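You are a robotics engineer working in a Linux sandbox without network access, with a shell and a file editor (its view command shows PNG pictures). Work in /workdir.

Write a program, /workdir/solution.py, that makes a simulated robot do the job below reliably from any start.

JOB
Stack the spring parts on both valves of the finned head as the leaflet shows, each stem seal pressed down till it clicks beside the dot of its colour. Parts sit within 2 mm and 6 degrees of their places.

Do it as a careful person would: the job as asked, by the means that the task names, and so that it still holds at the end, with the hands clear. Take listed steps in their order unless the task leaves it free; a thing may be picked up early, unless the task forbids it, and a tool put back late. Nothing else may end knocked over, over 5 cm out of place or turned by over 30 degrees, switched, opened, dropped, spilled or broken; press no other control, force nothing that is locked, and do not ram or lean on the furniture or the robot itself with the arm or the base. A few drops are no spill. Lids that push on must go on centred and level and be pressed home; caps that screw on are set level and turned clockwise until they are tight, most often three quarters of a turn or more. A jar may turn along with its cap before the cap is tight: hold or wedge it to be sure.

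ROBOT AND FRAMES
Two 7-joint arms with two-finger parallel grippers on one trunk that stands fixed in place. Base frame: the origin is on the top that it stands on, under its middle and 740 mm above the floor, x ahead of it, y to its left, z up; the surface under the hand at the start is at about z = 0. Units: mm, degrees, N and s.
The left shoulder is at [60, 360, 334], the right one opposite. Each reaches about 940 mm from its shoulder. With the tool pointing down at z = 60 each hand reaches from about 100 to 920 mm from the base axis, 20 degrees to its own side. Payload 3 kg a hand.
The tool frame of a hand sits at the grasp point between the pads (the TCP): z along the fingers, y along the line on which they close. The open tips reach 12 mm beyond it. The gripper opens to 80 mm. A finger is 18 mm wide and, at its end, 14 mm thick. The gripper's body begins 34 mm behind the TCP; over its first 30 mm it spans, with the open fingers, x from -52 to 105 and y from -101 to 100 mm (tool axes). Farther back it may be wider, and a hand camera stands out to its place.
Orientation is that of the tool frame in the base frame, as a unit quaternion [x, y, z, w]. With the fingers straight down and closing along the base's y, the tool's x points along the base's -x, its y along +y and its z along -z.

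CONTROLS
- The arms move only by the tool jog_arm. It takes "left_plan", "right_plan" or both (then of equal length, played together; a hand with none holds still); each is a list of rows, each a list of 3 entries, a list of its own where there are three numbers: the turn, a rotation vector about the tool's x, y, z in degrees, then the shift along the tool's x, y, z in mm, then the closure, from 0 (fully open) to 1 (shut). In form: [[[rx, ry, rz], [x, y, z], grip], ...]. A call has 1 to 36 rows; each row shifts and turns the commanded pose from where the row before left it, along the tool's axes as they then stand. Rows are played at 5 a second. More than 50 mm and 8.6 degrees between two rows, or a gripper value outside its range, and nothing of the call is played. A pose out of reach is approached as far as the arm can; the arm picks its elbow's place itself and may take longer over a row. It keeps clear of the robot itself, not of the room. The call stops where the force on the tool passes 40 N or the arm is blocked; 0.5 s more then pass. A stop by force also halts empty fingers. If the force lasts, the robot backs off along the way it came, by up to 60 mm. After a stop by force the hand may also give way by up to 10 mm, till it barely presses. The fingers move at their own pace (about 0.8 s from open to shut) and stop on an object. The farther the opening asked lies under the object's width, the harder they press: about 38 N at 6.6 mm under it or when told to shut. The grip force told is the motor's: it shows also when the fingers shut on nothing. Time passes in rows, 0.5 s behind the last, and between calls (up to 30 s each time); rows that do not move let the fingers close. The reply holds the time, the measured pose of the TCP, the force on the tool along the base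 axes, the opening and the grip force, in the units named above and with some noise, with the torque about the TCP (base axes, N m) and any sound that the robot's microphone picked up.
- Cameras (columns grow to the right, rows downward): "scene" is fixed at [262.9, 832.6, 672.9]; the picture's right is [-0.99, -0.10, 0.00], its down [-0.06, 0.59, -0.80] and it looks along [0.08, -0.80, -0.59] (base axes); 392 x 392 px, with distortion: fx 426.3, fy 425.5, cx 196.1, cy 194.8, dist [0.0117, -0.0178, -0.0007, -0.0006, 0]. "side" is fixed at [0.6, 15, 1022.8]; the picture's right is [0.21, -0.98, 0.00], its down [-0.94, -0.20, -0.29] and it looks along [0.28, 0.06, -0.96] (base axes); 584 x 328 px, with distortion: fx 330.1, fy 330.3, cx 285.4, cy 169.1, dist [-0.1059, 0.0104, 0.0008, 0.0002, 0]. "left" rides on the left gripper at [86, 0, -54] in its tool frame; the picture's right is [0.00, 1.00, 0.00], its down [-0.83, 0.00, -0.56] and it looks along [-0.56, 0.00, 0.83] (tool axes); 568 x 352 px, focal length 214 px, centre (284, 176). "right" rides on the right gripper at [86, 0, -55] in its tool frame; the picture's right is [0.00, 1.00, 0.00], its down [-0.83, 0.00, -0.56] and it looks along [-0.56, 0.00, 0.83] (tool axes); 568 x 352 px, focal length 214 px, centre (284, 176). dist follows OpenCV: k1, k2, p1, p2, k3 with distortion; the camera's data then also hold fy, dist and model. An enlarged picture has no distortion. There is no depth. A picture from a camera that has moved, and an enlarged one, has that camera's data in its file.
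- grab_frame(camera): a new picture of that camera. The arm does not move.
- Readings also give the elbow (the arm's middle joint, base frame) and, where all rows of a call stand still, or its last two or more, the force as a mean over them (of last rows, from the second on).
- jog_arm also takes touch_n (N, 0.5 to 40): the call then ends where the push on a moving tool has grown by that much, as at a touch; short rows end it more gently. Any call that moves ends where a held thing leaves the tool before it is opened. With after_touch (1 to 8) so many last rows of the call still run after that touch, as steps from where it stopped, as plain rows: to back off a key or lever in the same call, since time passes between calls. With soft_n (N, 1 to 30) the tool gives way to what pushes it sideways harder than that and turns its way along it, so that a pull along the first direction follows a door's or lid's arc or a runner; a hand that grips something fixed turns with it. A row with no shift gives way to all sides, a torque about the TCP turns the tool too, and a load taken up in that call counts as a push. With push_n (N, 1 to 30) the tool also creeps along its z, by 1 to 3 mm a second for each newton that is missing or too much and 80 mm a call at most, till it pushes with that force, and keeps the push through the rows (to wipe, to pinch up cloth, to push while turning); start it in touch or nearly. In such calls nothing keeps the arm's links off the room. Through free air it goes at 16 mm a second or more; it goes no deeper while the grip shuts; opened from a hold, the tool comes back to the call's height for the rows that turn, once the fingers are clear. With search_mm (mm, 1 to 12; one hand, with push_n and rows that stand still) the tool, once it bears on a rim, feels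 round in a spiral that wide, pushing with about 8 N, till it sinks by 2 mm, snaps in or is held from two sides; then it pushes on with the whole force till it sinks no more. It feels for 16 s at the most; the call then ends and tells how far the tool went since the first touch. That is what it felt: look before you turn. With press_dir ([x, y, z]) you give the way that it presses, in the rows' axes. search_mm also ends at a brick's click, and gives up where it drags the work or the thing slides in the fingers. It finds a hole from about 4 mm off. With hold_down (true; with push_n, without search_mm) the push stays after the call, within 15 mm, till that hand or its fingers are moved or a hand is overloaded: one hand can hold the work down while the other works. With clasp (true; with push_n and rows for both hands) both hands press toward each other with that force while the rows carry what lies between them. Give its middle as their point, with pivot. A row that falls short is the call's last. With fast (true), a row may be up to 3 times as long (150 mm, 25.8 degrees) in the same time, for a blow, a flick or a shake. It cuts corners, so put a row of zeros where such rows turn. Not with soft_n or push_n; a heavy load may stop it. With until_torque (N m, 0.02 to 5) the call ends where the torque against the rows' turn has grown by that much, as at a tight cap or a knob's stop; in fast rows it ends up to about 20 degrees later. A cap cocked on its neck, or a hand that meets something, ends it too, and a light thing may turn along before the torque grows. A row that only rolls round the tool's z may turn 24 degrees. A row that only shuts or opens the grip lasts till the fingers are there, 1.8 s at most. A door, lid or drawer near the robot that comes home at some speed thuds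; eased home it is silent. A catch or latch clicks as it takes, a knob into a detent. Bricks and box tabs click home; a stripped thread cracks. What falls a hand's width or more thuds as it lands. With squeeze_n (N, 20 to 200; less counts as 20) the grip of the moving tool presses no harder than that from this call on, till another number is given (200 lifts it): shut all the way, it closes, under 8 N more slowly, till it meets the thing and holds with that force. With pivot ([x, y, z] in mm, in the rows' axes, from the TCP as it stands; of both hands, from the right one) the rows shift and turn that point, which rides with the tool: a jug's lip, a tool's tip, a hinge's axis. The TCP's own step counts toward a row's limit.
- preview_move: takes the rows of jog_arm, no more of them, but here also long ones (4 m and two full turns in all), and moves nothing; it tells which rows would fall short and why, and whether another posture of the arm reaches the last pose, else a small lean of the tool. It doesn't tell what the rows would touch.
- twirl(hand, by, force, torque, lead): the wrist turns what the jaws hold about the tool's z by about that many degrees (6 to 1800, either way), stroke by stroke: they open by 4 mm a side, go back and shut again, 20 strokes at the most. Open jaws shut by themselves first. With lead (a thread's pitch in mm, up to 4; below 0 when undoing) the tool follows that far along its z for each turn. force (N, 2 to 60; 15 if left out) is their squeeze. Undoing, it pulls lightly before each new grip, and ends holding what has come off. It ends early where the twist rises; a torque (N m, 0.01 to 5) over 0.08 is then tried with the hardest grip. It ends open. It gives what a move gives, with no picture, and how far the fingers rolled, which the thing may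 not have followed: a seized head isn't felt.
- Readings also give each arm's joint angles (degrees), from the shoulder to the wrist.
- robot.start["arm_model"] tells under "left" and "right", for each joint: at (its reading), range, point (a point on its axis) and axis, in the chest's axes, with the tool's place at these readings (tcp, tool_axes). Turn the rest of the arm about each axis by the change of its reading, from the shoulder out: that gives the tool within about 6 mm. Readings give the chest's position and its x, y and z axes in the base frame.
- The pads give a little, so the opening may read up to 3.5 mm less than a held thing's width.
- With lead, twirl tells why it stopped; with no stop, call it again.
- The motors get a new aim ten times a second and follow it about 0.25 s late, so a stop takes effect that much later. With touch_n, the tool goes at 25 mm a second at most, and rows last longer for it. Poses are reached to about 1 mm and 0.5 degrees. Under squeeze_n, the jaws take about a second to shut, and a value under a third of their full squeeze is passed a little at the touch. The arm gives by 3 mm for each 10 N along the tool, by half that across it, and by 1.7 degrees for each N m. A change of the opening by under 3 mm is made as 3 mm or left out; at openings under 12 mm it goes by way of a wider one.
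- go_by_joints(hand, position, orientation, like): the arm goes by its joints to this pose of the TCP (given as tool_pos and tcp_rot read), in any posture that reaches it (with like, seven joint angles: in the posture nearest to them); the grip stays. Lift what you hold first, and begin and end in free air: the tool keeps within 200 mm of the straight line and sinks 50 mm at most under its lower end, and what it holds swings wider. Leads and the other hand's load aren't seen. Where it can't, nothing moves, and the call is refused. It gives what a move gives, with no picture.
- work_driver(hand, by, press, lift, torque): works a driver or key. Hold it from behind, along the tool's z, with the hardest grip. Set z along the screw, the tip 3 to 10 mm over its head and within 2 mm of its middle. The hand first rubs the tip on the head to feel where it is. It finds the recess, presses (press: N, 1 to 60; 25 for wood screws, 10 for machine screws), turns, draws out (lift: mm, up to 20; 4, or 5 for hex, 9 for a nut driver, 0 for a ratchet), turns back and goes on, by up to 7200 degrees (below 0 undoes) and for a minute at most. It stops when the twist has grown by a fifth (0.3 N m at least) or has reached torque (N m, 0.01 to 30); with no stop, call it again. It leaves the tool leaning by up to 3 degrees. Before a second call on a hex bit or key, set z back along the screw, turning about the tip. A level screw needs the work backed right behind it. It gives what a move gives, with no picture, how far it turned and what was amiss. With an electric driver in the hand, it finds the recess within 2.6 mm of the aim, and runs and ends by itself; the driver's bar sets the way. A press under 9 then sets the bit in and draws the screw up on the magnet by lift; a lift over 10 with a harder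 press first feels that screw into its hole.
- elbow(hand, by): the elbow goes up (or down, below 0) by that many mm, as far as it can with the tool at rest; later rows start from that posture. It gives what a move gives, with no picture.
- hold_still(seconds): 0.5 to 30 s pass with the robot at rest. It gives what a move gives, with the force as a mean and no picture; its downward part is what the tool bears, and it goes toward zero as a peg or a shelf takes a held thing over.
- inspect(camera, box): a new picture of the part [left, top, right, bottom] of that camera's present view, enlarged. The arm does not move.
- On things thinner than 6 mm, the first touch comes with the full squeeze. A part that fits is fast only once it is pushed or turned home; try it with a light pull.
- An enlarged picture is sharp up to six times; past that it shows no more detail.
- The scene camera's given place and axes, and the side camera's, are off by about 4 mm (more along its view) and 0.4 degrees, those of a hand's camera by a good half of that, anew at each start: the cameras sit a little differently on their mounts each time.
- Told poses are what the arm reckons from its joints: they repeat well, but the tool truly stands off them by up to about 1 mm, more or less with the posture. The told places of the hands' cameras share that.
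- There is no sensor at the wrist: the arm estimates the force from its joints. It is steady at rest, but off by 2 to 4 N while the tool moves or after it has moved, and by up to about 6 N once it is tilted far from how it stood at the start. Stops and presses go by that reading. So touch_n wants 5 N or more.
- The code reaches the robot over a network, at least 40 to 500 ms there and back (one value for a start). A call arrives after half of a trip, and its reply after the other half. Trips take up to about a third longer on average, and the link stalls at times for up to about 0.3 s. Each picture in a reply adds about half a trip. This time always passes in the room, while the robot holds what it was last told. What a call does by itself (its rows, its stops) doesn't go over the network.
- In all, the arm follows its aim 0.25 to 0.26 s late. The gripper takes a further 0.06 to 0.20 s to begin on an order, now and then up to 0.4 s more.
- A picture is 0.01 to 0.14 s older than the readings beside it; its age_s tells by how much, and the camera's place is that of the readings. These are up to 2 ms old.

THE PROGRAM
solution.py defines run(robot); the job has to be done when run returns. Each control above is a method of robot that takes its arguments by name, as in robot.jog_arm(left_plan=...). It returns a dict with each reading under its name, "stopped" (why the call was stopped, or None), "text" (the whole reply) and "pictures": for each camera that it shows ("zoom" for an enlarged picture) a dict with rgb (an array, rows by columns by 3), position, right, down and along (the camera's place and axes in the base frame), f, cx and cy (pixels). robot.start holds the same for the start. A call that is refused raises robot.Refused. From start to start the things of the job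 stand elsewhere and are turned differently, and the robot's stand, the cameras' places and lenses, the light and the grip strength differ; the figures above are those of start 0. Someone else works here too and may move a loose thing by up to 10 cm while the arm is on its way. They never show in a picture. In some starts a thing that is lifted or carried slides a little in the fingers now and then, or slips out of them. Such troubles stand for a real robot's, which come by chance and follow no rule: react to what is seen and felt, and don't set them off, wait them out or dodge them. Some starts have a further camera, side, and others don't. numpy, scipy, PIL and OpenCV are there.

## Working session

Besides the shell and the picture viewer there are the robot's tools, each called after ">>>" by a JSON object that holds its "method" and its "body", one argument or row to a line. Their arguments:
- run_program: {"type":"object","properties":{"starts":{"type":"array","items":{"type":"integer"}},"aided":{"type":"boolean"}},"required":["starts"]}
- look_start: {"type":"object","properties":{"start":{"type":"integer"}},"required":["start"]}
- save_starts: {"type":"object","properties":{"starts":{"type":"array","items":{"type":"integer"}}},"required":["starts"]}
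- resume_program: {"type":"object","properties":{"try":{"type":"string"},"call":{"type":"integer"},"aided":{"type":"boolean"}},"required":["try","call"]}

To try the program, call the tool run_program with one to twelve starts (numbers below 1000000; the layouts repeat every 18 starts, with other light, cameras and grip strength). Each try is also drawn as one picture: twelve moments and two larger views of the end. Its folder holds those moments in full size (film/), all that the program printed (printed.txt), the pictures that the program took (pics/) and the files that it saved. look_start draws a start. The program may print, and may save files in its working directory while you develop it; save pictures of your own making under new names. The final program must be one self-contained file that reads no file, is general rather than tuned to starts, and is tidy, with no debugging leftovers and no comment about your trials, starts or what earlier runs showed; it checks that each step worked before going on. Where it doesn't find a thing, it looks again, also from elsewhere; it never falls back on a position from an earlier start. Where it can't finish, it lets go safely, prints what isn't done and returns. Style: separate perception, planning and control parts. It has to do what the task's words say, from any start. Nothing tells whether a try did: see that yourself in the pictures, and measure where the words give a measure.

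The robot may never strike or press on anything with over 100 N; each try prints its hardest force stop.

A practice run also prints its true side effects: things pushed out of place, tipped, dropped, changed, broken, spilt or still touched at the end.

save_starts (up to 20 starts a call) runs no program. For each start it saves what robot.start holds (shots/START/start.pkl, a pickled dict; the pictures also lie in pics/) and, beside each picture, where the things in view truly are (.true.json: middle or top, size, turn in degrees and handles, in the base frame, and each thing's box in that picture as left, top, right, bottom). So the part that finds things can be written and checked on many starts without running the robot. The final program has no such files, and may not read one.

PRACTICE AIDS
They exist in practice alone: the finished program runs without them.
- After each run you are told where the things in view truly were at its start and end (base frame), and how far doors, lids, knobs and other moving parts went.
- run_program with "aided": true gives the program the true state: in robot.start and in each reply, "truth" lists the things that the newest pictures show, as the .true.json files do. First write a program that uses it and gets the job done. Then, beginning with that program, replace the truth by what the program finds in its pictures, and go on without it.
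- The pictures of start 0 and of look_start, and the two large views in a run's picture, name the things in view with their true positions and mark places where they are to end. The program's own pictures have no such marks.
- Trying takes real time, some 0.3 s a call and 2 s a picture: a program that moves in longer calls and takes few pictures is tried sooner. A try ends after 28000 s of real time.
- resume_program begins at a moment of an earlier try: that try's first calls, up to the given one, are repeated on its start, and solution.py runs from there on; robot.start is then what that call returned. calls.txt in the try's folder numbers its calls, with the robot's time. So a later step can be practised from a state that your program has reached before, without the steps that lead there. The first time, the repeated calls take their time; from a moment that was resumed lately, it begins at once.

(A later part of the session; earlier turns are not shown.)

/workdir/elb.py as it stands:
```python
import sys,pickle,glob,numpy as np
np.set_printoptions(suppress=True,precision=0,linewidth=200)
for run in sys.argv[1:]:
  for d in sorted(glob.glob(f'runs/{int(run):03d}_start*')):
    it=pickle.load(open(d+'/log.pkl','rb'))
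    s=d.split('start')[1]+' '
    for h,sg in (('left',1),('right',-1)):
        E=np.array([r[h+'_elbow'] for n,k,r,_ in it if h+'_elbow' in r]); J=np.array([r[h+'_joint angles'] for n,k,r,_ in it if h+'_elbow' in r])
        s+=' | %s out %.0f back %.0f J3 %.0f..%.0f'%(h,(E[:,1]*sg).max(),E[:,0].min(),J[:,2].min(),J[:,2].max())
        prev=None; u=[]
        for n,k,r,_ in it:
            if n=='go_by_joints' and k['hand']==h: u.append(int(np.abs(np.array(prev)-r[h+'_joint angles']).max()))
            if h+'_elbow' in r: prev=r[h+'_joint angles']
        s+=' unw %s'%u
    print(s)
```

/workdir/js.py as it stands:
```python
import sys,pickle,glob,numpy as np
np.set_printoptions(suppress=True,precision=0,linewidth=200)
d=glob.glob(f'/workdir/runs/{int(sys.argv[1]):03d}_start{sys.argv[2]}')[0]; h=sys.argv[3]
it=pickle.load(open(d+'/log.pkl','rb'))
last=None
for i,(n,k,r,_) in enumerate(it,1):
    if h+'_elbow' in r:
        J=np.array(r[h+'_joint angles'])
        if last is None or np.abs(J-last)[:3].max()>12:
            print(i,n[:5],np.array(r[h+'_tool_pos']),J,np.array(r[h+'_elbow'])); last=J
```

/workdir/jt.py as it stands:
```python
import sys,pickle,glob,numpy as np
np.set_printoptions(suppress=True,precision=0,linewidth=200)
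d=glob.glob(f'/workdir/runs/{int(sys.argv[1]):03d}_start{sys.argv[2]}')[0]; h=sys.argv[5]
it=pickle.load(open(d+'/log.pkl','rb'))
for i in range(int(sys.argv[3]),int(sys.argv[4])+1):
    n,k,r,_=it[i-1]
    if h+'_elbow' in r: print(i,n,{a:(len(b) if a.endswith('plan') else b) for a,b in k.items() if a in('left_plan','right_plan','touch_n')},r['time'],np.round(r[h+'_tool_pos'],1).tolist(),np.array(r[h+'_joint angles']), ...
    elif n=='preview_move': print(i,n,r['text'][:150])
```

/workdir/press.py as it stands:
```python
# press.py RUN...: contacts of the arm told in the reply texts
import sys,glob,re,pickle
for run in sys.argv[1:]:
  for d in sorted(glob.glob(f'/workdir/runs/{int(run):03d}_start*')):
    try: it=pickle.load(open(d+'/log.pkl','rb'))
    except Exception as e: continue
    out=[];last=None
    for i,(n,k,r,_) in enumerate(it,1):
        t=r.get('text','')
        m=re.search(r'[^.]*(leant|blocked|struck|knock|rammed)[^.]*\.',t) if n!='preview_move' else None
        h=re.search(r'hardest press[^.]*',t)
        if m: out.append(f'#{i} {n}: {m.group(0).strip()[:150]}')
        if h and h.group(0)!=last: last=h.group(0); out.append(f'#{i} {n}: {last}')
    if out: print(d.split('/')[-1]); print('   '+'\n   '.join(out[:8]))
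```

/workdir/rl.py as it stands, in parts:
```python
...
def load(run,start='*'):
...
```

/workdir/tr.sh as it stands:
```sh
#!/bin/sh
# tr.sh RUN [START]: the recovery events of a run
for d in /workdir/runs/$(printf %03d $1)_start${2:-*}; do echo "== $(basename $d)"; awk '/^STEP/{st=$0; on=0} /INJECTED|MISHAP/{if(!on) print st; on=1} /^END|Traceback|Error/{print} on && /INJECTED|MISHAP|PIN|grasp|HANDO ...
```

>>> {"method": "run_program", "body": {
  "starts": [0,2,5,7,9,11,14,17]
}}

```text
start 0: the program ran to its end; ended at 769 s after 552 calls; force stops 0; side effects: none; picture: runs/046_start0/film.png
truly, at the start (base frame, mm): finned head middle [193.0, 26.0, 54.0], turned 162.0 degrees; spring seat middle [222.0, 205.0, 16.0], turned -90.0 degrees; inner spring middle [229.0, -141.0, 23.0], turned -98.0 degrees; outer spring middle [220.0, -210.0, 25.0], turned -98.0 degrees; spring retainer middle [222.0, 315.0, 16.0], turned -90.0 degrees; spring seat middle [278.0, 205.0, 16.0], turned -90.0 degrees; inner spring middle [285.0, -149.0, 23.0], turned -98.0 degrees; outer spring middle [275.0, -218.0, 25.0], turned -98.0 degrees; spring retainer middle [278.0, 315.0, 16.0], turned -90.0 degrees; green stem seal middle [222.0, 260.0, 11.0], turned -90.0 degrees; red stem seal middle [278.0, 260.0, 11.0], turned -90.0 degrees; spring leaflet middle [516.0, 94.0, 133.0], turned -73.0 degrees; seal tray middle [250.0, 260.0, 9.0], turned -90.0 degrees
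truly, at the end (base frame, mm): finned head middle [192.0, 26.0, 54.0], turned 162.0 degrees; spring seat middle [165.0, 34.0, 61.0], turned -105.0 degrees; inner spring middle [164.0, 34.0, 81.0], turned -67.0 degrees; outer spring middle [165.0, 34.0, 81.0], turned -37.0 degrees; spring retainer middle [165.0, 35.0, 99.0], turned -75.0 degrees; spring seat middle [220.0, 17.0, 61.0], turned -47.0 degrees; inner spring middle [220.0, 17.0, 81.0], turned 135.0 degrees; outer spring middle [220.0, 17.0, 81.0], turned -142.0 degrees; spring retainer middle [220.0, 17.0, 99.0], turned -57.0 degrees; green stem seal middle [220.0, 17.0, 71.0], turned -76.0 degrees; red stem seal middle [165.0, 34.0, 71.0], turned -75.0 degrees; spring leaflet middle [516.0, 94.0, 133.0], turned -73.0 degrees; spring tray middle [252.0, -179.0, 8.0], turned -98.0 degrees; seal tray middle [250.0, 261.0, 9.0], turned -90.0 degrees
Looking again: the spring seat slipped out of the fingers
Looking again: the inner spring slipped out of the fingers
Looking again: the spring retainer slipped out of the fingers

start 2: the program ran to its end; ended at 1246 s after 817 calls; force stops 0; side effects: none; picture: runs/046_start2/film.png
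truly, at the start (base frame, mm): finned head middle [314.0, 0.0, 54.0], turned -151.0 degrees; spring seat middle [272.0, 155.0, 16.0], turned -90.0 degrees; inner spring middle [270.0, -237.0, 23.0], turned -80.0 degrees; outer spring middle [282.0, -306.0, 25.0], turned -80.0 degrees; spring retainer middle [272.0, 265.0, 16.0], turned -90.0 degrees; spring seat middle [328.0, 155.0, 16.0], turned -90.0 degrees; inner spring middle [325.0, -227.0, 23.0], turned -80.0 degrees; outer spring middle [337.0, -296.0, 25.0], turned -80.0 degrees; spring retainer middle [328.0, 265.0, 16.0], turned -90.0 degrees; green stem seal middle [272.0, 210.0, 11.0], turned -90.0 degrees; red stem seal middle [328.0, 210.0, 11.0], turned -90.0 degrees; spring leaflet middle [548.0, -49.0, 133.0], turned -88.0 degrees; spring tray middle [304.0, -267.0, 8.0], turned -80.0 degrees; seal tray middle [300.0, 210.0, 9.0], turned -90.0 degrees
truly, at the end (base frame, mm): finned head middle [312.0, -2.0, 54.0], turned -151.0 degrees; spring seat middle [287.0, -16.0, 61.0], turned -59.0 degrees; inner spring middle [337.0, 13.0, 81.0], turned 65.0 degrees; outer spring middle [337.0, 13.0, 81.0], turned -124.0 degrees; spring retainer middle [337.0, 13.0, 99.0], turned -118.0 degrees; spring seat middle [337.0, 13.0, 61.0], turned -55.0 degrees; inner spring middle [286.0, -16.0, 81.0], turned -94.0 degrees; outer spring middle [286.0, -16.0, 81.0], turned -79.0 degrees; spring retainer middle [286.0, -16.0, 99.0], turned -91.0 degrees; green stem seal middle [337.0, 12.0, 71.0], turned -75.0 degrees; red stem seal middle [287.0, -16.0, 71.0], turned 45.0 degrees; spring leaflet middle [548.0, -49.0, 133.0], turned -88.0 degrees; seal tray middle [300.0, 210.0, 9.0], turned -90.0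 degrees; spring tray middle [304.0, -266.0, 8.0], turned -80.0 degrees
Looking again: the spring seat slipped out of the fingers
Looking again: the spring seat slipped out of the fingers
Looking again: the spring seat slipped out of the fingers
Looking again: the spring seat slipped out of the fingers
Looking again: the red stem seal slipped out of the fingers
Looking again: the inner spring slipped out of the fingers
Looking again: the inner spring slipped out of the fingers
Looking again: the inner spring slipped out of the fingers
Looking again: the inner spring slipped out of the fingers
Looking again: the spring retainer slipped out of the fingers

start 5: the program ran to its end; ended at 926 s after 534 calls; force stops 0; side effects: none; picture: runs/046_start5/film.png
truly, at the start (base frame, mm): finned head middle [310.0, 2.0, 54.0], turned 107.0 degrees; spring seat middle [272.0, 155.0, 16.0], turned -90.0 degrees; inner spring middle [247.0, -188.0, 23.0], turned -87.0 degrees; outer spring middle [251.0, -258.0, 25.0], turned -87.0 degrees; spring retainer middle [272.0, 265.0, 16.0], turned -90.0 degrees; spring seat middle [328.0, 155.0, 16.0], turned -90.0 degrees; inner spring middle [303.0, -185.0, 23.0], turned -87.0 degrees; outer spring middle [307.0, -255.0, 25.0], turned -87.0 degrees; spring retainer middle [328.0, 265.0, 16.0], turned -90.0 degrees; green stem seal middle [272.0, 210.0, 11.0], turned -90.0 degrees; red stem seal middle [328.0, 210.0, 11.0], turned -90.0 degrees; spring leaflet middle [565.0, -86.0, 133.0], turned -92.0 degrees; seal tray middle [300.0, 210.0, 9.0], turned -90.0 degrees; spring tray middle [277.0, -222.0, 8.0], turned -87.0 degrees
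truly, at the end (base frame, mm): finned head middle [310.0, 2.0, 54.0], turned 107.0 degrees; spring seat middle [318.0, -26.0, 61.0], turned -61.0 degrees; inner spring middle [318.0, -26.0, 81.0], turned -58.0 degrees; outer spring middle [301.0, 30.0, 81.0], turned -118.0 degrees; spring retainer middle [318.0, -26.0, 99.0], turned -90.0 degrees; spring seat middle [301.0, 30.0, 61.0], turned -150.0 degrees; inner spring middle [302.0, 30.0, 81.0], turned -88.0 degrees; outer spring middle [318.0, -26.0, 81.0], turned -164.0 degrees; spring retainer middle [301.0, 30.0, 99.0], turned -89.0 degrees; green stem seal middle [318.0, -26.0, 71.0], turned -27.0 degrees; spring leaflet middle [565.0, -86.0, 133.0], turned -92.0 degrees; seal tray middle [299.0, 209.0, 9.0], turned -90.0 degrees; spring tray middle [277.0, -222.0, 8.0], turned -87.0 degrees
Looking again: the spring seat slipped out of the fingers
Looking again: the green stem seal slipped out of the fingers
Looking again: the outer spring slipped out of the fingers

start 7: the program ran to its end; ended at 2002 s after 1285 calls; force stops 0; side effects: none; picture: runs/046_start7/film.png
truly, at the start (base frame, mm): finned head middle [282.0, -105.0, 54.0], turned 3.0 degrees; spring seat middle [272.0, 55.0, 16.0], turned -90.0 degrees; inner spring middle [260.0, -275.0, 23.0], turned -94.0 degrees; outer spring middle [255.0, -344.0, 25.0], turned -94.0 degrees; spring retainer middle [272.0, 165.0, 16.0], turned -90.0 degrees; spring seat middle [328.0, 55.0, 16.0], turned -90.0 degrees; inner spring middle [316.0, -279.0, 23.0], turned -94.0 degrees; outer spring middle [311.0, -348.0, 25.0], turned -94.0 degrees; spring retainer middle [328.0, 165.0, 16.0], turned -90.0 degrees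; green stem seal middle [272.0, 110.0, 11.0], turned -90.0 degrees; red stem seal middle [328.0, 110.0, 11.0], turned -90.0 degrees; spring leaflet middle [521.0, -174.0, 133.0], turned -83.0 degrees; spring tray middle [285.0, -311.0, 8.0], turned -94.0 degrees; seal tray middle [300.0, 110.0, 9.0], turned -90.0 degrees
truly, at the end (base frame, mm): finned head middle [282.0, -105.0, 54.0], turned 3.0 degrees; spring seat middle [252.0, -106.0, 61.0], turned 83.0 degrees; inner spring middle [252.0, -106.0, 81.0], turned 177.0 degrees; outer spring middle [310.0, -103.0, 81.0], turned -94.0 degrees; spring retainer middle [310.0, -103.0, 99.0], turned 5.0 degrees; spring seat middle [310.0, -103.0, 61.0], turned -105.0 degrees; inner spring middle [310.0, -103.0, 81.0], turned -93.0 degrees; outer spring middle [252.0, -106.0, 81.0], turned -95.0 degrees; spring retainer middle [252.0, -106.0, 99.0], turned -59.0 degrees; green stem seal middle [253.0, -106.0, 71.0], turned -104.0 degrees; red stem seal middle [311.0, -103.0, 71.0], turned -91.0 degrees; seal tray middle [299.0, 110.0, 9.0], turned -90.0 degrees; spring leaflet middle [521.0, -174.0, 133.0], turned -83.0 degrees
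Looking again: the spring seat slipped out of the fingers
Looking again: the spring seat slipped out of the fingers
Looking again: the green stem seal slipped out of the fingers
Looking again: the inner spring slipped out of the fingers
Looking again: the inner spring slipped out of the fingers
Looking again: the inner spring slipped out of the fingers
Looking again: the outer spring slipped out of the fingers
Looking again: the spring retainer slipped out of the fingers
Looking again: the spring retainer slipped out of the fingers
Looking again: the spring retainer slipped out of the fingers

start 9: the program ran to its end; ended at 1551 s after 1143 calls; force stops 2, the hardest at 40 N; side effects: none; picture: runs/046_start9/film.png
truly, at the start (base frame, mm): finned head middle [171.0, -98.0, 54.0], turned -166.0 degrees; spring seat middle [222.0, 55.0, 16.0], turned -90.0 degrees; inner spring middle [225.0, -312.0, 23.0], turned -101.0 degrees; outer spring middle [212.0, -381.0, 25.0], turned -101.0 degrees; spring retainer middle [222.0, 165.0, 16.0], turned -90.0 degrees; spring seat middle [278.0, 55.0, 16.0], turned -90.0 degrees; inner spring middle [280.0, -323.0, 23.0], turned -101.0 degrees; outer spring middle [267.0, -392.0, 25.0], turned -101.0 degrees; spring retainer middle [278.0, 165.0, 16.0], turned -90.0 degrees; green stem seal middle [222.0, 110.0, 11.0], turned -90.0 degrees; red stem seal middle [278.0, 110.0, 11.0], turned -90.0 degrees; spring leaflet middle [541.0, -98.0, 133.0], turned -86.0 degrees; spring tray middle [246.0, -352.0, 8.0], turned -101.0 degrees
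truly, at the end (base frame, mm): finned head middle [169.0, -102.0, 54.0], turned -167.0 degrees; spring seat middle [141.0, -108.0, 61.0], turned 149.0 degrees; inner spring middle [141.0, -108.0, 81.0], turned -148.0 degrees; outer spring middle [141.0, -108.0, 81.0], turned 3.0 degrees; spring retainer middle [141.0, -108.0, 99.0], turned -118.0 degrees; spring seat middle [197.0, -95.0, 61.0], turned -76.0 degrees; inner spring middle [197.0, -95.0, 81.0], turned 71.0 degrees; outer spring middle [197.0, -95.0, 81.0], turned -12.0 degrees; spring retainer middle [197.0, -95.0, 99.0], turned 131.0 degrees; seal tray middle [250.0, 110.0, 9.0], turned -90.0 degrees; spring leaflet middle [541.0, -98.0, 133.0], turned -86.0 degrees
Looking again: the spring seat slipped out of the fingers
Looking again: there is no way to the valve for the spring seat
Looking again: the spring seat slipped out of the fingers
Looking again: the spring seat slipped out of the fingers
Looking again: there is no way to the valve for the spring seat
Looking again: the green stem seal slipped out of the fingers
Looking again: the inner spring slipped out of the fingers
Looking again: the inner spring isn't where it was
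Looking again: the outer spring slipped out of the fingers
Looking again: the spring retainer slipped out of the fingers
Looking again: the spring retainer slipped out of the fingers
Looking again: the spring retainer slipped out of the fingers

start 11: the program ran to its end; ended at 1126 s after 671 calls; force stops 0; side effects: none; picture: runs/046_start11/film.png
truly, at the start (base frame, mm): finned head middle [326.0, -25.0, 54.0], turned 31.0 degrees; spring seat middle [261.0, 157.0, 16.0], turned -92.0 degrees; inner spring middle [272.0, -199.0, 23.0], turned -110.0 degrees; outer spring middle [249.0, -265.0, 25.0], turned -110.0 degrees; spring retainer middle [265.0, 267.0, 16.0], turned -92.0 degrees; spring seat middle [317.0, 155.0, 16.0], turned -92.0 degrees; inner spring middle [325.0, -218.0, 23.0], turned -110.0 degrees; outer spring middle [301.0, -284.0, 25.0], turned -110.0 degrees; spring retainer middle [321.0, 265.0, 16.0], turned -92.0 degrees; green stem seal middle [263.0, 212.0, 11.0], turned -92.0 degrees; red stem seal middle [319.0, 210.0, 11.0], turned -92.0 degrees; spring leaflet middle [561.0, 57.0, 133.0], turned -87.0 degrees; seal tray middle [291.0, 211.0, 9.0], turned -92.0 degrees; spring tray middle [287.0, -242.0, 8.0], turned -110.0 degrees
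truly, at the end (base frame, mm): finned head middle [325.0, -25.0, 54.0], turned 31.0 degrees; spring seat middle [300.0, -40.0, 61.0], turned 65.0 degrees; inner spring middle [350.0, -10.0, 81.0], turned -138.0 degrees; outer spring middle [350.0, -10.0, 81.0], turned -109.0 degrees; spring retainer middle [300.0, -40.0, 99.0], turned -92.0 degrees; spring seat middle [350.0, -10.0, 61.0], turned -61.0 degrees; inner spring middle [300.0, -40.0, 81.0], turned -138.0 degrees; outer spring middle [300.0, -40.0, 81.0], turned -93.0 degrees; spring retainer middle [350.0, -10.0, 99.0], turned -92.0 degrees; green stem seal middle [300.0, -40.0, 71.0], turned -92.0 degrees; red stem seal middle [350.0, -10.0, 71.0], turned -91.0 degrees; spring leaflet middle [561.0, 57.0, 133.0], turned -87.0 degrees; seal tray middle [291.0, 212.0, 9.0], turned -92.0 degrees; spring tray middle [286.0, -241.0, 8.0], turned -109.0 degrees
Looking again: the spring seat slipped out of the fingers
Looking again: the spring seat slipped out of the fingers
Looking again: the spring seat slipped out of the fingers
Looking again: the spring seat slipped out of the fingers
Looking again: the inner spring slipped out of the fingers
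Looking again: the inner spring slipped out of the fingers

start 14: the program ran to its end; ended at 702 s after 555 calls; force stops 0; side effects: inlet stem seal is still touched; picture: runs/046_start14/film.png
truly, at the start (base frame, mm): finned head middle [185.0, 61.0, 54.0], turned 74.0 degrees; spring seat middle [227.0, 206.0, 16.0], turned -91.0 degrees; inner spring middle [232.0, -202.0, 23.0], turned -59.0 degrees; outer spring middle [267.0, -262.0, 25.0], turned -59.0 degrees; spring retainer middle [230.0, 316.0, 16.0], turned -91.0 degrees; spring seat middle [283.0, 205.0, 16.0], turned -91.0 degrees; inner spring middle [280.0, -174.0, 23.0], turned -59.0 degrees; outer spring middle [315.0, -234.0, 25.0], turned -59.0 degrees; spring retainer middle [286.0, 315.0, 16.0], turned -91.0 degrees; green stem seal middle [229.0, 261.0, 11.0], turned -91.0 degrees; red stem seal middle [285.0, 260.0, 11.0], turned -91.0 degrees; spring leaflet middle [515.0, 98.0, 133.0], turned -87.0 degrees; seal tray middle [257.0, 261.0, 9.0], turned -91.0 degrees; spring tray middle [273.0, -218.0, 8.0], turned -59.0 degrees
truly, at the end (base frame, mm): finned head middle [185.0, 60.0, 54.0], turned 74.0 degrees; spring seat middle [193.0, 88.0, 61.0], turned -92.0 degrees; inner spring middle [232.0, -202.0, 23.0], turned -59.0 degrees; outer spring middle [267.0, -262.0, 25.0], turned -59.0 degrees; spring retainer middle [230.0, 315.0, 16.0], turned -91.0 degrees; spring seat middle [177.0, 32.0, 61.0], turned 165.0 degrees; inner spring middle [280.0, -174.0, 23.0], turned -59.0 degrees; outer spring middle [315.0, -234.0, 25.0], turned -59.0 degrees; spring retainer middle [286.0, 314.0, 16.0], turned -91.0 degrees; green stem seal middle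 [287.0, 0.0, 348.0], turned -74.0 degrees; red stem seal middle [193.0, 88.0, 71.0], turned -89.0 degrees; spring leaflet middle [515.0, 98.0, 133.0], turned -87.0 degrees; spring tray middle [273.0, -218.0, 8.0], turned -59.0 degrees; seal tray middle [256.0, 260.0, 9.0], turned -91.0 degrees
Looking again: the spring seat slipped out of the fingers
Looking again: the fingers missed the spring seat
Looking again: the spring seat isn't where it was
Looking again: the green stem seal slipped out of the fingers
Looking again: the fingers missed the green stem seal
Looking again: the fingers missed the green stem seal
Looking again: the right hand was stopped on its way
Looking again: the right hand was stopped on its way
Looking again: the right hand was stopped on its way
Looking again: the right hand was stopped on its way
Looking again: the right hand was stopped on its way
Looking again: the right hand was stopped on its way
Looking again: the right hand was stopped on its way
Looking again: the right hand was stopped on its way
Looking again: the right hand was stopped on its way
Giving up: the green stem seal can't be brought home. Not done: green stem seal by the green dot, inner spring by the red dot, inner spring by the green dot, outer spring by the red dot, outer spring by the green dot, spring retainer by the red dot, spring retainer by the green dot

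start 17: the program ran to its end; ended at 1102 s after 800 calls; force stops 0; side effects: none; picture: runs/046_start17/film.png
truly, at the start (base frame, mm): finned head middle [263.0, -110.0, 54.0], turned 152.0 degrees; spring seat middle [222.0, 55.0, 16.0], turned -90.0 degrees; inner spring middle [238.0, -325.0, 23.0], turned -68.0 degrees; outer spring middle [264.0, -390.0, 25.0], turned -68.0 degrees; spring retainer middle [222.0, 165.0, 16.0], turned -90.0 degrees; spring seat middle [278.0, 55.0, 16.0], turned -90.0 degrees; inner spring middle [290.0, -304.0, 23.0], turned -68.0 degrees; outer spring middle [316.0, -369.0, 25.0], turned -68.0 degrees; spring retainer middle [278.0, 165.0, 16.0], turned -90.0 degrees; green stem seal middle [222.0, 110.0, 11.0], turned -90.0 degrees; red stem seal middle [278.0, 110.0, 11.0], turned -90.0 degrees; spring leaflet middle [495.0, -97.0, 133.0], turned -87.0 degrees; spring tray middle [277.0, -347.0, 8.0], turned -68.0 degrees; seal tray middle [250.0, 110.0, 9.0], turned -90.0 degrees
truly, at the end (base frame, mm): finned head middle [261.0, -112.0, 54.0], turned 152.0 degrees; spring seat middle [287.0, -126.0, 61.0], turned -104.0 degrees; inner spring middle [287.0, -125.0, 81.0], turned -48.0 degrees; outer spring middle [287.0, -126.0, 81.0], turned -24.0 degrees; spring retainer middle [287.0, -126.0, 99.0], turned -90.0 degrees; spring seat middle [235.0, -98.0, 61.0], turned -76.0 degrees; inner spring middle [235.0, -98.0, 81.0], turned -166.0 degrees; outer spring middle [235.0, -98.0, 81.0], turned -70.0 degrees; spring retainer middle [235.0, -98.0, 99.0], turned -11.0 degrees; green stem seal middle [287.0, -125.0, 71.0], turned -77.0 degrees; red stem seal middle [236.0,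 -98.0, 71.0], turned -87.0 degrees; spring leaflet middle [495.0, -97.0, 133.0], turned -87.0 degrees; seal tray middle [250.0, 108.0, 9.0], turned -90.0 degrees
Looking again: the spring seat slipped out of the fingers
Looking again: the spring seat slipped out of the fingers
Looking again: the green stem seal slipped out of the fingers
Looking again: the inner spring slipped out of the fingers
Looking again: the inner spring slipped out of the fingers
Looking again: the outer spring slipped out of the fingers
Looking again: the spring retainer slipped out of the fingers
```

```bash
cd /workdir && python press.py 46; python elb.py 46; grep -i "unw\|escap" runs/046*/trace.txt | cut -c9-120; grep -c HANDOVER runs/046*/trace.txt; ./tr.sh 46 14 | tail -32
```

```text
046_start14
   #511 jog_arm: 0]
the right forearm leant on something, up to 199 N
chest position: [0.
   #511 jog_arm: hardest press of base, trunk or arm so far: 133 N
stops so far: 1
stopped in row 2 (right hand): the arm was blocked (forearm on something outside); the commanded pose is now the measured one
   #512 jog_arm: 0]
the right forearm leant on something, up to 22 N
chest position: [0.
   #512 jog_arm: hardest press of base, trunk or arm so far: 133 N
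stops so far: 2
stopped in row 2 (right hand): the arm was blocked; the commanded pose is now the measured one
   #513 jog_arm: 0]
the right forearm leant on something, up to 30 N
chest position: [0.
   #513 jog_arm: hardest press of base, trunk or arm so far: 133 N
stops so far: 3
stopped in row 2 (right hand): the arm was blocked (forearm on something outside); the commanded pose is now the measured one
   #514 jog_arm: 0]
the right forearm leant on something, up to 30 N
chest position: [0.
   #514 jog_arm: hardest press of base, trunk or arm so far: 133 N
stops so far: 4
stopped in row 2 (right hand): the arm was blocked; the commanded pose is now the measured one
0  | left out 474 back -127 J3 -16..136 unw [] | right out 472 back -63 J3 -12..140 unw []
11  | left out 648 back -65 J3 -98..141 unw [] | right out 566 back -30 J3 -90..37 unw []
14  | left out 489 back -141 J3 -33..37 unw [] | right out 548 back -8 J3 -30..110 unw []
17  | left out 473 back -95 J3 -31..117 unw [] | right out 489 back -116 J3 -14..143 unw []
2  | left out 503 back -22 J3 -42..35 unw [] | right out 548 back -94 J3 -122..28 unw []
5  | left out 411 back -36 J3 -20..51 unw [] | right out 377 back -103 J3 -8..70 unw []
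7  | left out 545 back -76 J3 -65..144 unw [] | right out 519 back -101 J3 -119..56 unw []
9  | left out 537 back -53 J3 -61..124 unw [] | right out 542 back -224 J3 -109..135 unw []
_start0/trace.txt: UNWIND #422 left [-78.4  24.7 136.  132.   -4.7  73.2  63.2]
_start0/trace.txt: unwound #434 [ 31.2 -18.4  19.3 131.9  17.5  75.3  43.4]
_start0/trace.txt: UNWIND #540 right [-83.6  22.6 140.3 131.9  -1.8  73.1  60.5]
_start0/trace.txt: unwound #552 [ 44.7 -17.2   7.1 131.9  14.   74.3  46.6]
_start11/trace.txt: UNWIND #593 left [-84.2  22.7 140.9 132.1  -2.   73.   60.9]
_start11/trace.txt: unwound #605 [ 31.8 -18.3  19.  131.7  17.3  75.5  44. ]
_start17/trace.txt: UNWIND #301 right [-84.5  22.8 141.5 132.3  -2.1  72.8  60.8]
_start17/trace.txt: unwound #313 [ 30.4 -18.7  20.7 131.9  17.5  75.3  43.8]
_start17/trace.txt: UNWIND #497 left [-48.9  48.8 116.5 130.4 -29.1  81.   85.1]
_start17/trace.txt: unwound #507 [ 46.8 -17.1   5.7 131.6  13.2  74.6  47.5]
_start2/trace.txt: UNWIND #249 right [ 159.4   40.1 -119.7  128.4   40.4   90.    23.4]
_start2/trace.txt: unwound #261 [ 83.9 -19.2 -28.2 131.3   2.6  73.7  56.8]
_start2/trace.txt: UNWIND #332 right [ 163.8   36.8 -122.2  129.5   37.9   87.1   25.7]
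_start2/trace.txt: unwound #344 [ 84.2 -20.1 -28.2 132.3   2.1  72.7  57.6]
_start7/trace.txt: UNWIND #336 right [ 157.4   42.3 -118.9  128.3   42.1   91.3   21.4]
_start7/trace.txt: unwound #348 [ 67.9 -17.4 -13.9 131.7   7.3  73.4  52.3]
_start7/trace.txt: UNWIND #781 left [-80.5  23.5 138.2 131.9  -3.4  73.   62.3]
_start7/trace.txt: unwound #793 [ 44.6 -17.3   7.9 132.   13.6  74.1  47.2]
_start7/trace.txt: UNWIND #1037 left [-77.1  25.1 135.1 131.8  -5.2  73.4  63.5]
_start7/trace.txt: unwound #1049 [ 29.6 -18.1  21.1 131.   17.8  76.3  43.1]
_start9/trace.txt: UNWIND #879 left [-50.3  46.8 116.5 130.3 -27.2  80.3  82.8]
_start9/trace.txt: unwound #889 [ 31.7 -17.7  19.  131.1  16.9  76.   43.7]
_start9/trace.txt: UNWIND #941 left [-62.8  33.6 124.  131.6 -15.   75.   72.4]
_start9/trace.txt: unwound #953 [ 46.2 -17.3   6.  131.8  13.2  74.5  47.5]
runs/046_start0/trace.txt:1
runs/046_start11/trace.txt:2
runs/046_start14/trace.txt:3
runs/046_start17/trace.txt:2
runs/046_start2/trace.txt:0
runs/046_start5/trace.txt:0
runs/046_start7/trace.txt:5
runs/046_start9/trace.txt:1
!! MISHAP #327 the green seal slipped out of the fingers
 #346 PIN green seal OK s 0.60 t 1.51 [216.24 240.43 12.53] lean 90.1 px 5.9
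 grasp #350 right [220.1 244.07 21.01] yaw 43 tilt 32 open 12 inhand [ 0. 0. 10.01] slant 122 bite 6.0
 shut #356 13.0 2.8
 SETDOWN #357 inhand [-0.58 0. 9.72] slant 122 bite 6.5
 #384 PIN green seal OK s 0.56 t 1.40 [336.88 -19.44 7.43] lean 92.3 px 5.5
 grasp #388 right [346.21 -19.66 14.2 ] yaw 179 tilt 8 open 12 inhand [-10.18 0. 5.41] slant 84 bite 4.5
 shut #394 13.1 3.6
 HANDOVER #395 inhand [-10.2 0. 5.75] slant 85 bite 4.5
!! MISHAP #408 the fingers missed the green seal
 HANDOVER #425 inhand [-10.2 0. 5.75] slant 85 bite 4.5
!! MISHAP #438 the fingers missed the green seal
 SETDOWN #455 inhand [-10.2 0. 5.75] slant 85 bite 4.5
 #482 PIN green seal OK s 0.54 t 1.49 [306.58 398.3 7.18] lean 116.3 px 5.5
 grasp #490 right [315.23 397.62 17.41] yaw 177 tilt 16 open 12 inhand [-11.15 -0. 7.46] slant 100 bite 3.5
 shut #496 13.0 3.6
 HANDOVER #497 inhand [-11.24 0. 6.99] slant 100 bite 3.2
 shut #509 12.8 1.8
!! MISHAP #512 the right hand was stopped on its way
!! MISHAP #513 the right hand was stopped on its way
!! MISHAP #514 the right hand was stopped on its way
!! MISHAP #515 the right hand was stopped on its way
!! MISHAP #516 the right hand was stopped on its way
!! MISHAP #517 the right hand was stopped on its way
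!! MISHAP #518 the right hand was stopped on its way
!! MISHAP #519 the right hand was stopped on its way
!! MISHAP #520 the right hand was stopped on its way
!! MISHAP #520 the green seal can't be brought home
!! MISHAP #522 the left hand was stopped on its way
 SETDOWN #522 inhand [ 0.53 0. 10.74] slant 2 bite 3.8
!! MISHAP #552 there is no room to set the green seal down
END real 622 s cpu 90 s #555
```

```bash
cd /workdir && python js.py 46 14 right | awk '$1>320'; python jt.py 46 14 497 523 right | cut -c1-200 | head -20; python jt.py 46 14 520 530 left | cut -c1-220; echo;  python js.py 46 11 left | awk '$1>300'
```

```text
324 jog_a [202. 147. 132.] [ 69.  15.   5. 133.  -2.  32. -89.] [ 111. -207.  618.]
330 jog_a [289.  -0. 360.] [ 52. -17.   0. 132.  12.  74.  49.] [  50. -372.  660.]
340 jog_a [228. 260. 135.] [ 62.  31.  14. 106. -10.  44. -99.] [ 151. -145.  562.]
348 jog_a [226. 249. 133.] [68. 46.  3. 78. 12. 86. 24.] [162. -95. 495.]
361 jog_a [340. -21. 138.] [ 54.  12. -10. 134.  25.  58.  26.] [ 156. -252.  627.]
364 jog_a [340. -20.  16.] [ 53.  29.  -7. 130.  34.  46.  17.] [ 205. -186.  569.]
368 jog_a [292.   0. 360.] [ 59. -17.  -6. 132.  10.  74.  50.] [  60. -376.  660.]
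378 jog_a [336. -19. 135.] [  66.    4.  -15.  149.    2.   28. -131.] [ 119. -278.  645.]
387 jog_a [344. -20.  60.] [  63.   17.  -13.  150.  -16.    9. -113.] [ 153. -217.  612.]
397 jog_a [339. -10. 258.] [ 74. -19. -24. 157.  61.  19. -95.] [  83. -402.  657.]
414 jog_a [291.  -1. 360.] [ 41. -18.  11. 132.  14.  75.  46.] [  36. -360.  660.]
427 jog_a [339. -12. 258.] [ 74. -20. -24. 157.  61.  19. -95.] [  82. -403.  657.]
444 jog_a [290.  -1. 360.] [ 41. -18.  11. 132.  15.  75.  45.] [  36. -360.  660.]
458 jog_a [324. 400. 136.] [ 62.  66.  22.  45. -27.  70. -99.] [181. -62. 390.]
462 jog_a [320. 400.  14.] [  66.   84.   20.   30.  -27.   67. -101.] [165. -54. 291.]
466 jog_a [289.   0. 360.] [ 40. -18.  12. 132.  15.  75.  46.] [  34. -359.  660.]
476 jog_a [310. 400. 135.] [  62.   68.   24.   42.  -23.   73. -102.] [182. -61. 382.]
499 jog_a [339. -12. 254.] [-65.  49. 102. 167.   9.  -7. -71.] [ 229. -533.  554.]
497 jog_arm {'right_plan': 3} 663.1 [315.3, 397.3, 72.0] [ 66.  67.  16.  54. -35.  59. -88.] [171. -57. 387.]  []
498 preview_move every row is in reach
499 jog_arm {'right_plan': 24} 668.6 [339.1, -12.4, 254.5] [-65.  49. 102. 167.   9.  -7. -71.] [ 229. -533.  554.]  []
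500 hold_still {} 669.8 [339.3, -12.0, 254.5] [-65.  49. 102. 167.   9.  -7. -71.] [ 229. -532.  554.]  []
501 preview_move every row is in reach
502 jog_arm {'left_plan': 17} 673.9 [339.3, -12.0, 254.5] [-65.  49. 102. 167.   9.  -7. -71.] [ 229. -532.  554.]  []
503 hold_still {} 675.0 [339.3, -12.0, 254.5] [-65.  49. 102. 167.   9.  -7. -71.] [ 229. -533.  554.]  []
505 jog_arm {'left_plan': 2, 'touch_n': 8} 677.7 [339.3, -12.1, 254.5] [-65.  49. 102. 167.   9.  -7. -71.] [ 229. -532.  554.]  []
506 hold_still {} 678.8 [339.3, -12.0, 254.5] [-65.  49. 102. 167.   9.  -7. -71.] [ 229. -533.  554.]  []
507 jog_arm {'left_plan': 6, 'touch_n': 8} 680.6 [339.3, -12.0, 254.5] [-65.  49. 102. 167.   9.  -7. -71.] [ 229. -533.  554.]  []
508 jog_arm {'left_plan': 2} 681.8 [338.9, -12.0, 254.3] [-65.  49. 102. 167.   9.  -7. -71.] [ 229. -532.  554.]  []
509 hold_still {} 683.0 [338.9, -12.0, 254.3] [-65.  49. 102. 167.   9.  -7. -71.] [ 229. -532.  554.]  []
510 jog_arm {'right_plan': 2} 684.1 [339.2, -12.9, 254.3] [-65.  49. 102. 167.   9.  -7. -71.] [ 228. -533.  554.]  []
511 jog_arm {'right_plan': 2} 685.4 [337.4, -22.0, 265.3] [-70.  50. 106. 168.   8.  -4. -70.] [ 210. -545.  557.] stopped in row 2 (right hand): the arm was blocked (forearm on something outside); th
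512 jog_arm {'right_plan': 5} 686.2 [338.1, -23.7, 267.0] [-71.  49. 107. 168.   8.  -4. -69.] [ 207. -547.  558.] stopped in row 2 (right hand): the arm was blocked; the commanded pose is now the mea
513 jog_arm {'right_plan': 5} 687.0 [336.7, -23.4, 268.1] [-71.  49. 107. 168.   8.  -4. -69.] [ 206. -547.  558.] stopped in row 2 (right hand): the arm was blocked (forearm on something outside); th
514 jog_arm {'right_plan': 5} 687.8 [336.6, -23.3, 268.8] [-72.  49. 108. 168.   8.  -3. -69.] [ 205. -547.  559.] stopped in row 2 (right hand): the arm was blocked; the commanded pose is now the mea
515 jog_arm {'right_plan': 5} 688.7 [336.3, -23.5, 269.2] [-72.  49. 108. 168.   8.  -3. -68.] [ 204. -547.  560.] stopped in row 2 (right hand): the arm was blocked (forearm on something outside); th
516 jog_arm {'right_plan': 5} 689.5 [335.7, -23.2, 270.1] [-72.  49. 108. 168.   8.  -3. -68.] [ 203. -547.  560.] stopped in row 2 (right hand): the arm was blocked; the commanded pose is now the mea
517 jog_arm {'right_plan': 5} 690.2 [335.2, -23.0, 270.3] [-72.  49. 108. 168.   8.  -3. -68.] [ 203. -548.  560.] stopped in row 2 (right hand): the arm was blocked (forearm on something outside); th
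520 jog_arm {'right_plan': 5} 692.6 [338.0, 7.7, 267.9] [  82.  -22.  -32.  157.   69.   18. -104.] [ 95. 421. 653.] stopped in row 2 (right hand): the arm was blocked; the commanded pose is now the measured one 
521 preview_move every row is in reach
522 jog_arm {'left_plan': 18} 693.9 [333.4, 8.2, 275.3] [ 75. -23. -24. 158.  56.  21. -82.] [ 79. 420. 655.] stopped in row 4 (right hand): the arm was blocked (hand on the other arm); the commanded pose is now the meas
523 preview_move left hand would fall short: row 3, 4, 5, 6, 7, 8, 9 (row 3: the arm would meet the other arm; short by 43.0 mm and 11.0 degrees; no clear posture reac
524 preview_move left hand would fall short: row 3, 4, 5, 6, 7, 8, 9 (row 3: the arm would meet the other arm; short by 47.0 mm and 14.0 degrees; no clear posture reac
525 preview_move left hand would fall short: row 3, 4, 5, 6, 7, 8 (row 3: the arm would meet the other arm; short by 67.0 mm and 17.0 degrees; no clear posture reaches
526 preview_move left hand would fall short: row 3, 4, 5, 6, 7, 8, 9 (row 3: the arm would meet the other arm; short by 36.0 mm and 11.0 degrees; no clear posture reac
527 preview_move left hand would fall short: row 3, 4, 5, 6, 7, 8, 9 (row 3: the arm would meet the other arm; short by 57.0 mm and 13.0 degrees; no clear posture reac
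528 preview_move left hand would fall short: row 3, 4, 5, 6, 7, 8, 9 (row 3: the arm would meet the other arm; short by 55.0 mm and 15.0 degrees; no clear posture reac
529 preview_move left hand would fall short: row 3, 4, 5, 6, 7, 8, 9, 10 (row 3: the arm would meet the other arm; short by 30.0 mm and 7.0 degrees; no clear posture r
530 preview_move left hand would fall short: row 3, 4, 5, 6, 7, 8, 9, 10 (row 3: the arm would meet the other arm; short by 30.0 mm and 8.0 degrees; no clear posture r

310 jog_a [340.  14. 260.] [  58.   -2.  -30.  163.  122.   86. -139.] [126. 331. 652.]
323 jog_a [372. 163. 314.] [ 36. -35. -29. 167.  76.  56. -90.] [-17. 465. 634.]
324 jog_a [407. 242. 377.] [ 19. -39. -18. 155.  42.  62. -47.] [-65. 429. 628.]
326 jog_a [480. 400. 502.] [ -1. -25.  -4. 119.  -2.  85.  -4.] [  2. 365. 655.]
411 jog_a [290.   0. 359.] [ 17. -20.  32. 132.  21.  77.  40.] [  4. 332. 654.]
421 jog_a [ 273. -199.  130.] [  32.   31.   39.  115.  -28.   43. -122.] [220. 201. 570.]
436 jog_a [ 299. -135.  200.] [  16.   16.   49.  126.  -16.   45. -135.] [175. 262. 623.]
438 jog_a [290.   0. 360.] [  3. -25.  44. 131.  27.  80.  35.] [-22. 306. 646.]
448 jog_a [ 273. -199.  135.] [ 24.  35.  48. 115. -36.  46. -87.] [244. 213. 561.]
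452 jog_a [ 274. -198.  135.] [ 38.  28.  32. 116. -22.  41.  -6.] [200. 196. 579.]
456 jog_a [ 272. -198.  130.] [ 24.  35.  47. 115. -36.  45. -87.] [242. 211. 560.]
467 jog_a [350.  -8. 147.] [ -21.   18.   70.  142.  -30.   35. -137.] [204. 332. 626.]
474 jog_a [350. -10.  91.] [  -7.   26.   53.  140.  -43.   31. -128.] [250. 317. 596.]
476 jog_a [351. -10. 158.] [ -24.   16.   73.  142.  -27.   36. -139.] [194. 333. 631.]
481 jog_a [ 326. -217.  131.] [  21.   43.   49.  106.  -41.   52. -120.] [274. 209. 529.]
496 jog_a [ 318. -173.  200.] [  10.   30.   58.  116.  -32.   52. -124.] [240. 257. 587.]
498 jog_a [291.  -0. 360.] [ -9. -30.  53. 130.  33.  84.  30.] [-45. 276. 631.]
508 jog_a [ 325. -218.  136.] [ 17.  46.  55. 105. -46.  54. -87.] [289. 219. 520.]
512 jog_a [ 327. -217.  134.] [ 28.  38.  40. 106. -32.  48.  -5.] [248. 197. 546.]
516 jog_a [ 325. -217.  130.] [ 18.  46.  54. 105. -46.  54. -86.] [288. 216. 518.]
527 jog_a [301. -38. 146.] [ -23.   32.   78.  141.  -48.   44. -118.] [258. 355. 594.]
534 jog_a [302. -40.  90.] [ -11.   36.   64.  139.  -57.   38. -112.] [284. 329. 570.]
536 jog_a [300. -39. 158.] [ -25.   30.   81.  141.  -46.   44. -118.] [249. 359. 601.]
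541 jog_a [ 249. -264.  129.] [  26.   50.   56.  100.  -49.   57. -109.] [275. 178. 500.]
552 jog_a [351. -10. 151.] [ -29.   30.   78.  140.  -46.   44. -126.] [252. 374. 598.]
559 jog_a [350. -10.  93.] [ -17.   35.   63.  139.  -55.   39. -120.] [283. 351. 573.]
561 jog_a [350. -10. 158.] [ -30.   29.   80.  140.  -44.   44. -127.] [245. 375. 603.]
566 jog_a [ 305. -283.  131.] [  28.   54.   53.   91.  -48.   61. -115.] [281. 169. 480.]
577 jog_a [299. -39. 150.] [ -22.   25.   77.  142.  -40.   39. -108.] [231. 341. 612.]
584 jog_a [300. -40.  92.] [  -7.   31.   60.  140.  -50.   35. -101.] [265. 314. 584.]
586 jog_a [300. -40. 158.] [ -23.   24.   79.  141.  -38.   41. -109.] [224. 341. 616.]
590 jog_a [301. -39. 213.] [ -38.   25.   97.  140.  -34.   48. -112.] [207. 371. 625.]
592 jog_a [290.   1. 360.] [-84.  23. 141. 132.  -2.  73.  61.] [118. 418. 650.]
594 elbow [291.   1. 360.] [-51.  47. 117. 131. -27.  80.  83.] [247. 472. 578.]
597 jog_a [ 299. -261.  231.] [ 21.  44.  61.  95. -41.  67.  92.] [267. 205. 534.]
599 elbow [ 299. -260.  230.] [ 47.  28.  26.  98. -14.  57.  77.] [182. 179. 577.]
604 jog_a [289.   1. 360.] [ 32. -18.  19. 132.  18.  75.  44.] [ 23. 351. 658.]
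607 jog_a [416. 268. 454.] [ 18. -32.  -3. 131.  -0.  86.  15.] [-30. 394. 646.]
```

```bash
cd /workdir && cat > out.py <<'E'
import sys,pickle,glob,numpy as np
from scipy.spatial.transform import Rotation as Ro
np.set_printoptions(suppress=True,precision=0,linewidth=200)
for d in sorted(glob.glob(f'runs/{int(sys.argv[1]):03d}_start*')):
    it=pickle.load(open(d+'/log.pkl','rb'))
    for h,sg in (('left',1),('right',-1)):
        on=False;prev=None
        for i,(n,k,r,_) in enumerate(it,1):
            if h+'_elbow' not in r: continue
            o=r[h+'_elbow'][1]*sg>float(sys.argv[2])
            if o and (not on or r[h+'_elbow'][1]*sg>prev[h+'_elbow'][1]*sg+15):
                R=Ro.from_quat(r[h+'_tcp_rot']).as_matrix()
                print(d.split('start')[1],h[0],i,n[:5],np.array(prev[h+'_tool_pos']),np.array(prev[h+'_joint angles'])[:3],'->',np.array(r[h+'_tool_pos']),'tilt %.0f'%np.degrees(np.arccos(-R[2,2])),np.array(r[h+'_joint angles']),np.array(r[h+'_elbow']))
            on=o;prev=r
E
python out.py 46 505
```

```text
11 l 239 jog_a [481. 399. 500.] [ 23. -27. -22.] -> [340.  56. 260.] tilt 90 [ 104.  -89.  -90.  166.   61.    1. -125.] [214. 648. 340.]
11 r 235 jog_a [261.  71.  69.] [ 80.  20. -13.] -> [336.  -8. 259.] tilt 90 [115. -45. -87. 156.  94.  41. -54.] [ 227. -526.  560.]
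11 r 248 jog_a [339. -12. 260.] [116. -47. -90.] -> [347. -82. 256.] tilt 93 [ 99. -45. -88. 161.  78.  49. -42.] [ 176. -566.  559.]
14 r 499 jog_a [315. 397.  72.] [66. 67. 16.] -> [339. -12. 254.] tilt 55 [-65.  49. 102. 167.   9.  -7. -71.] [ 229. -533.  554.]
2 r 470 jog_a [ 353. -134.  407.] [ 78. -37. -35.] -> [ 416. -267.  454.] tilt 5 [ 71. -45. -40. 129. -24.  92.  41.] [  51. -548.  601.]
7 l 415 jog_a [480. 400. 502.] [ 36. -30. -31.] -> [340.  43. 304.] tilt 45 [ 90. -44. -54. 166.   3.  14. -56.] [127. 545. 595.]
7 l 841 jog_a [480. 400. 500.] [ 23. -27. -22.] -> [340.  45. 304.] tilt 45 [ 84. -40. -43. 165.  25.  16. -72.] [ 99. 519. 616.]
7 l 956 jog_a [479. 400. 502.] [ 31. -29. -27.] -> [340.  46. 305.] tilt 44 [ 87. -43. -49. 166.  10.  14. -60.] [115. 537. 603.]
7 r 424 jog_a [342. -12. 256.] [105. -32. -57.] -> [342. -61. 305.] tilt 45 [ 77. -40. -38. 165.  31.  20. -78.] [  75. -519.  619.]
9 l 763 jog_a [340.  13. 255.] [106. -35. -61.] -> [339.  62. 306.] tilt 44 [ 80. -43. -43. 166.  18.  18. -68.] [ 86. 537. 607.]
9 r 52 jog_a [ 172. -100.  315.] [ 30. -59.  33.] -> [ 172. -100.  314.] tilt 0 [  71.  -50.   -4.  164.   -3.   66. -106.] [   3. -542.  599.]
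9 r 269 jog_a [290.   0. 360.] [140. -64. -65.] -> [230. -44. 266.] tilt 8 [128. -62. -65. 151. -47.  75. 106.] [ 280. -521.  513.]
9 r 754 jog_a [ 481. -400.  499.] [ 32. -28. -29.] -> [340. -45. 304.] tilt 45 [ 88. -43. -50. 165.  12.  15. -62.] [ 116. -537.  602.]
9 r 797 jog_a [ 418. -267.  454.] [ 56. -38. -31.] -> [ 482. -399.  500.] tilt 0 [ 54. -37. -43. 118. -24.  91.  17.] [  22. -508.  623.]
```

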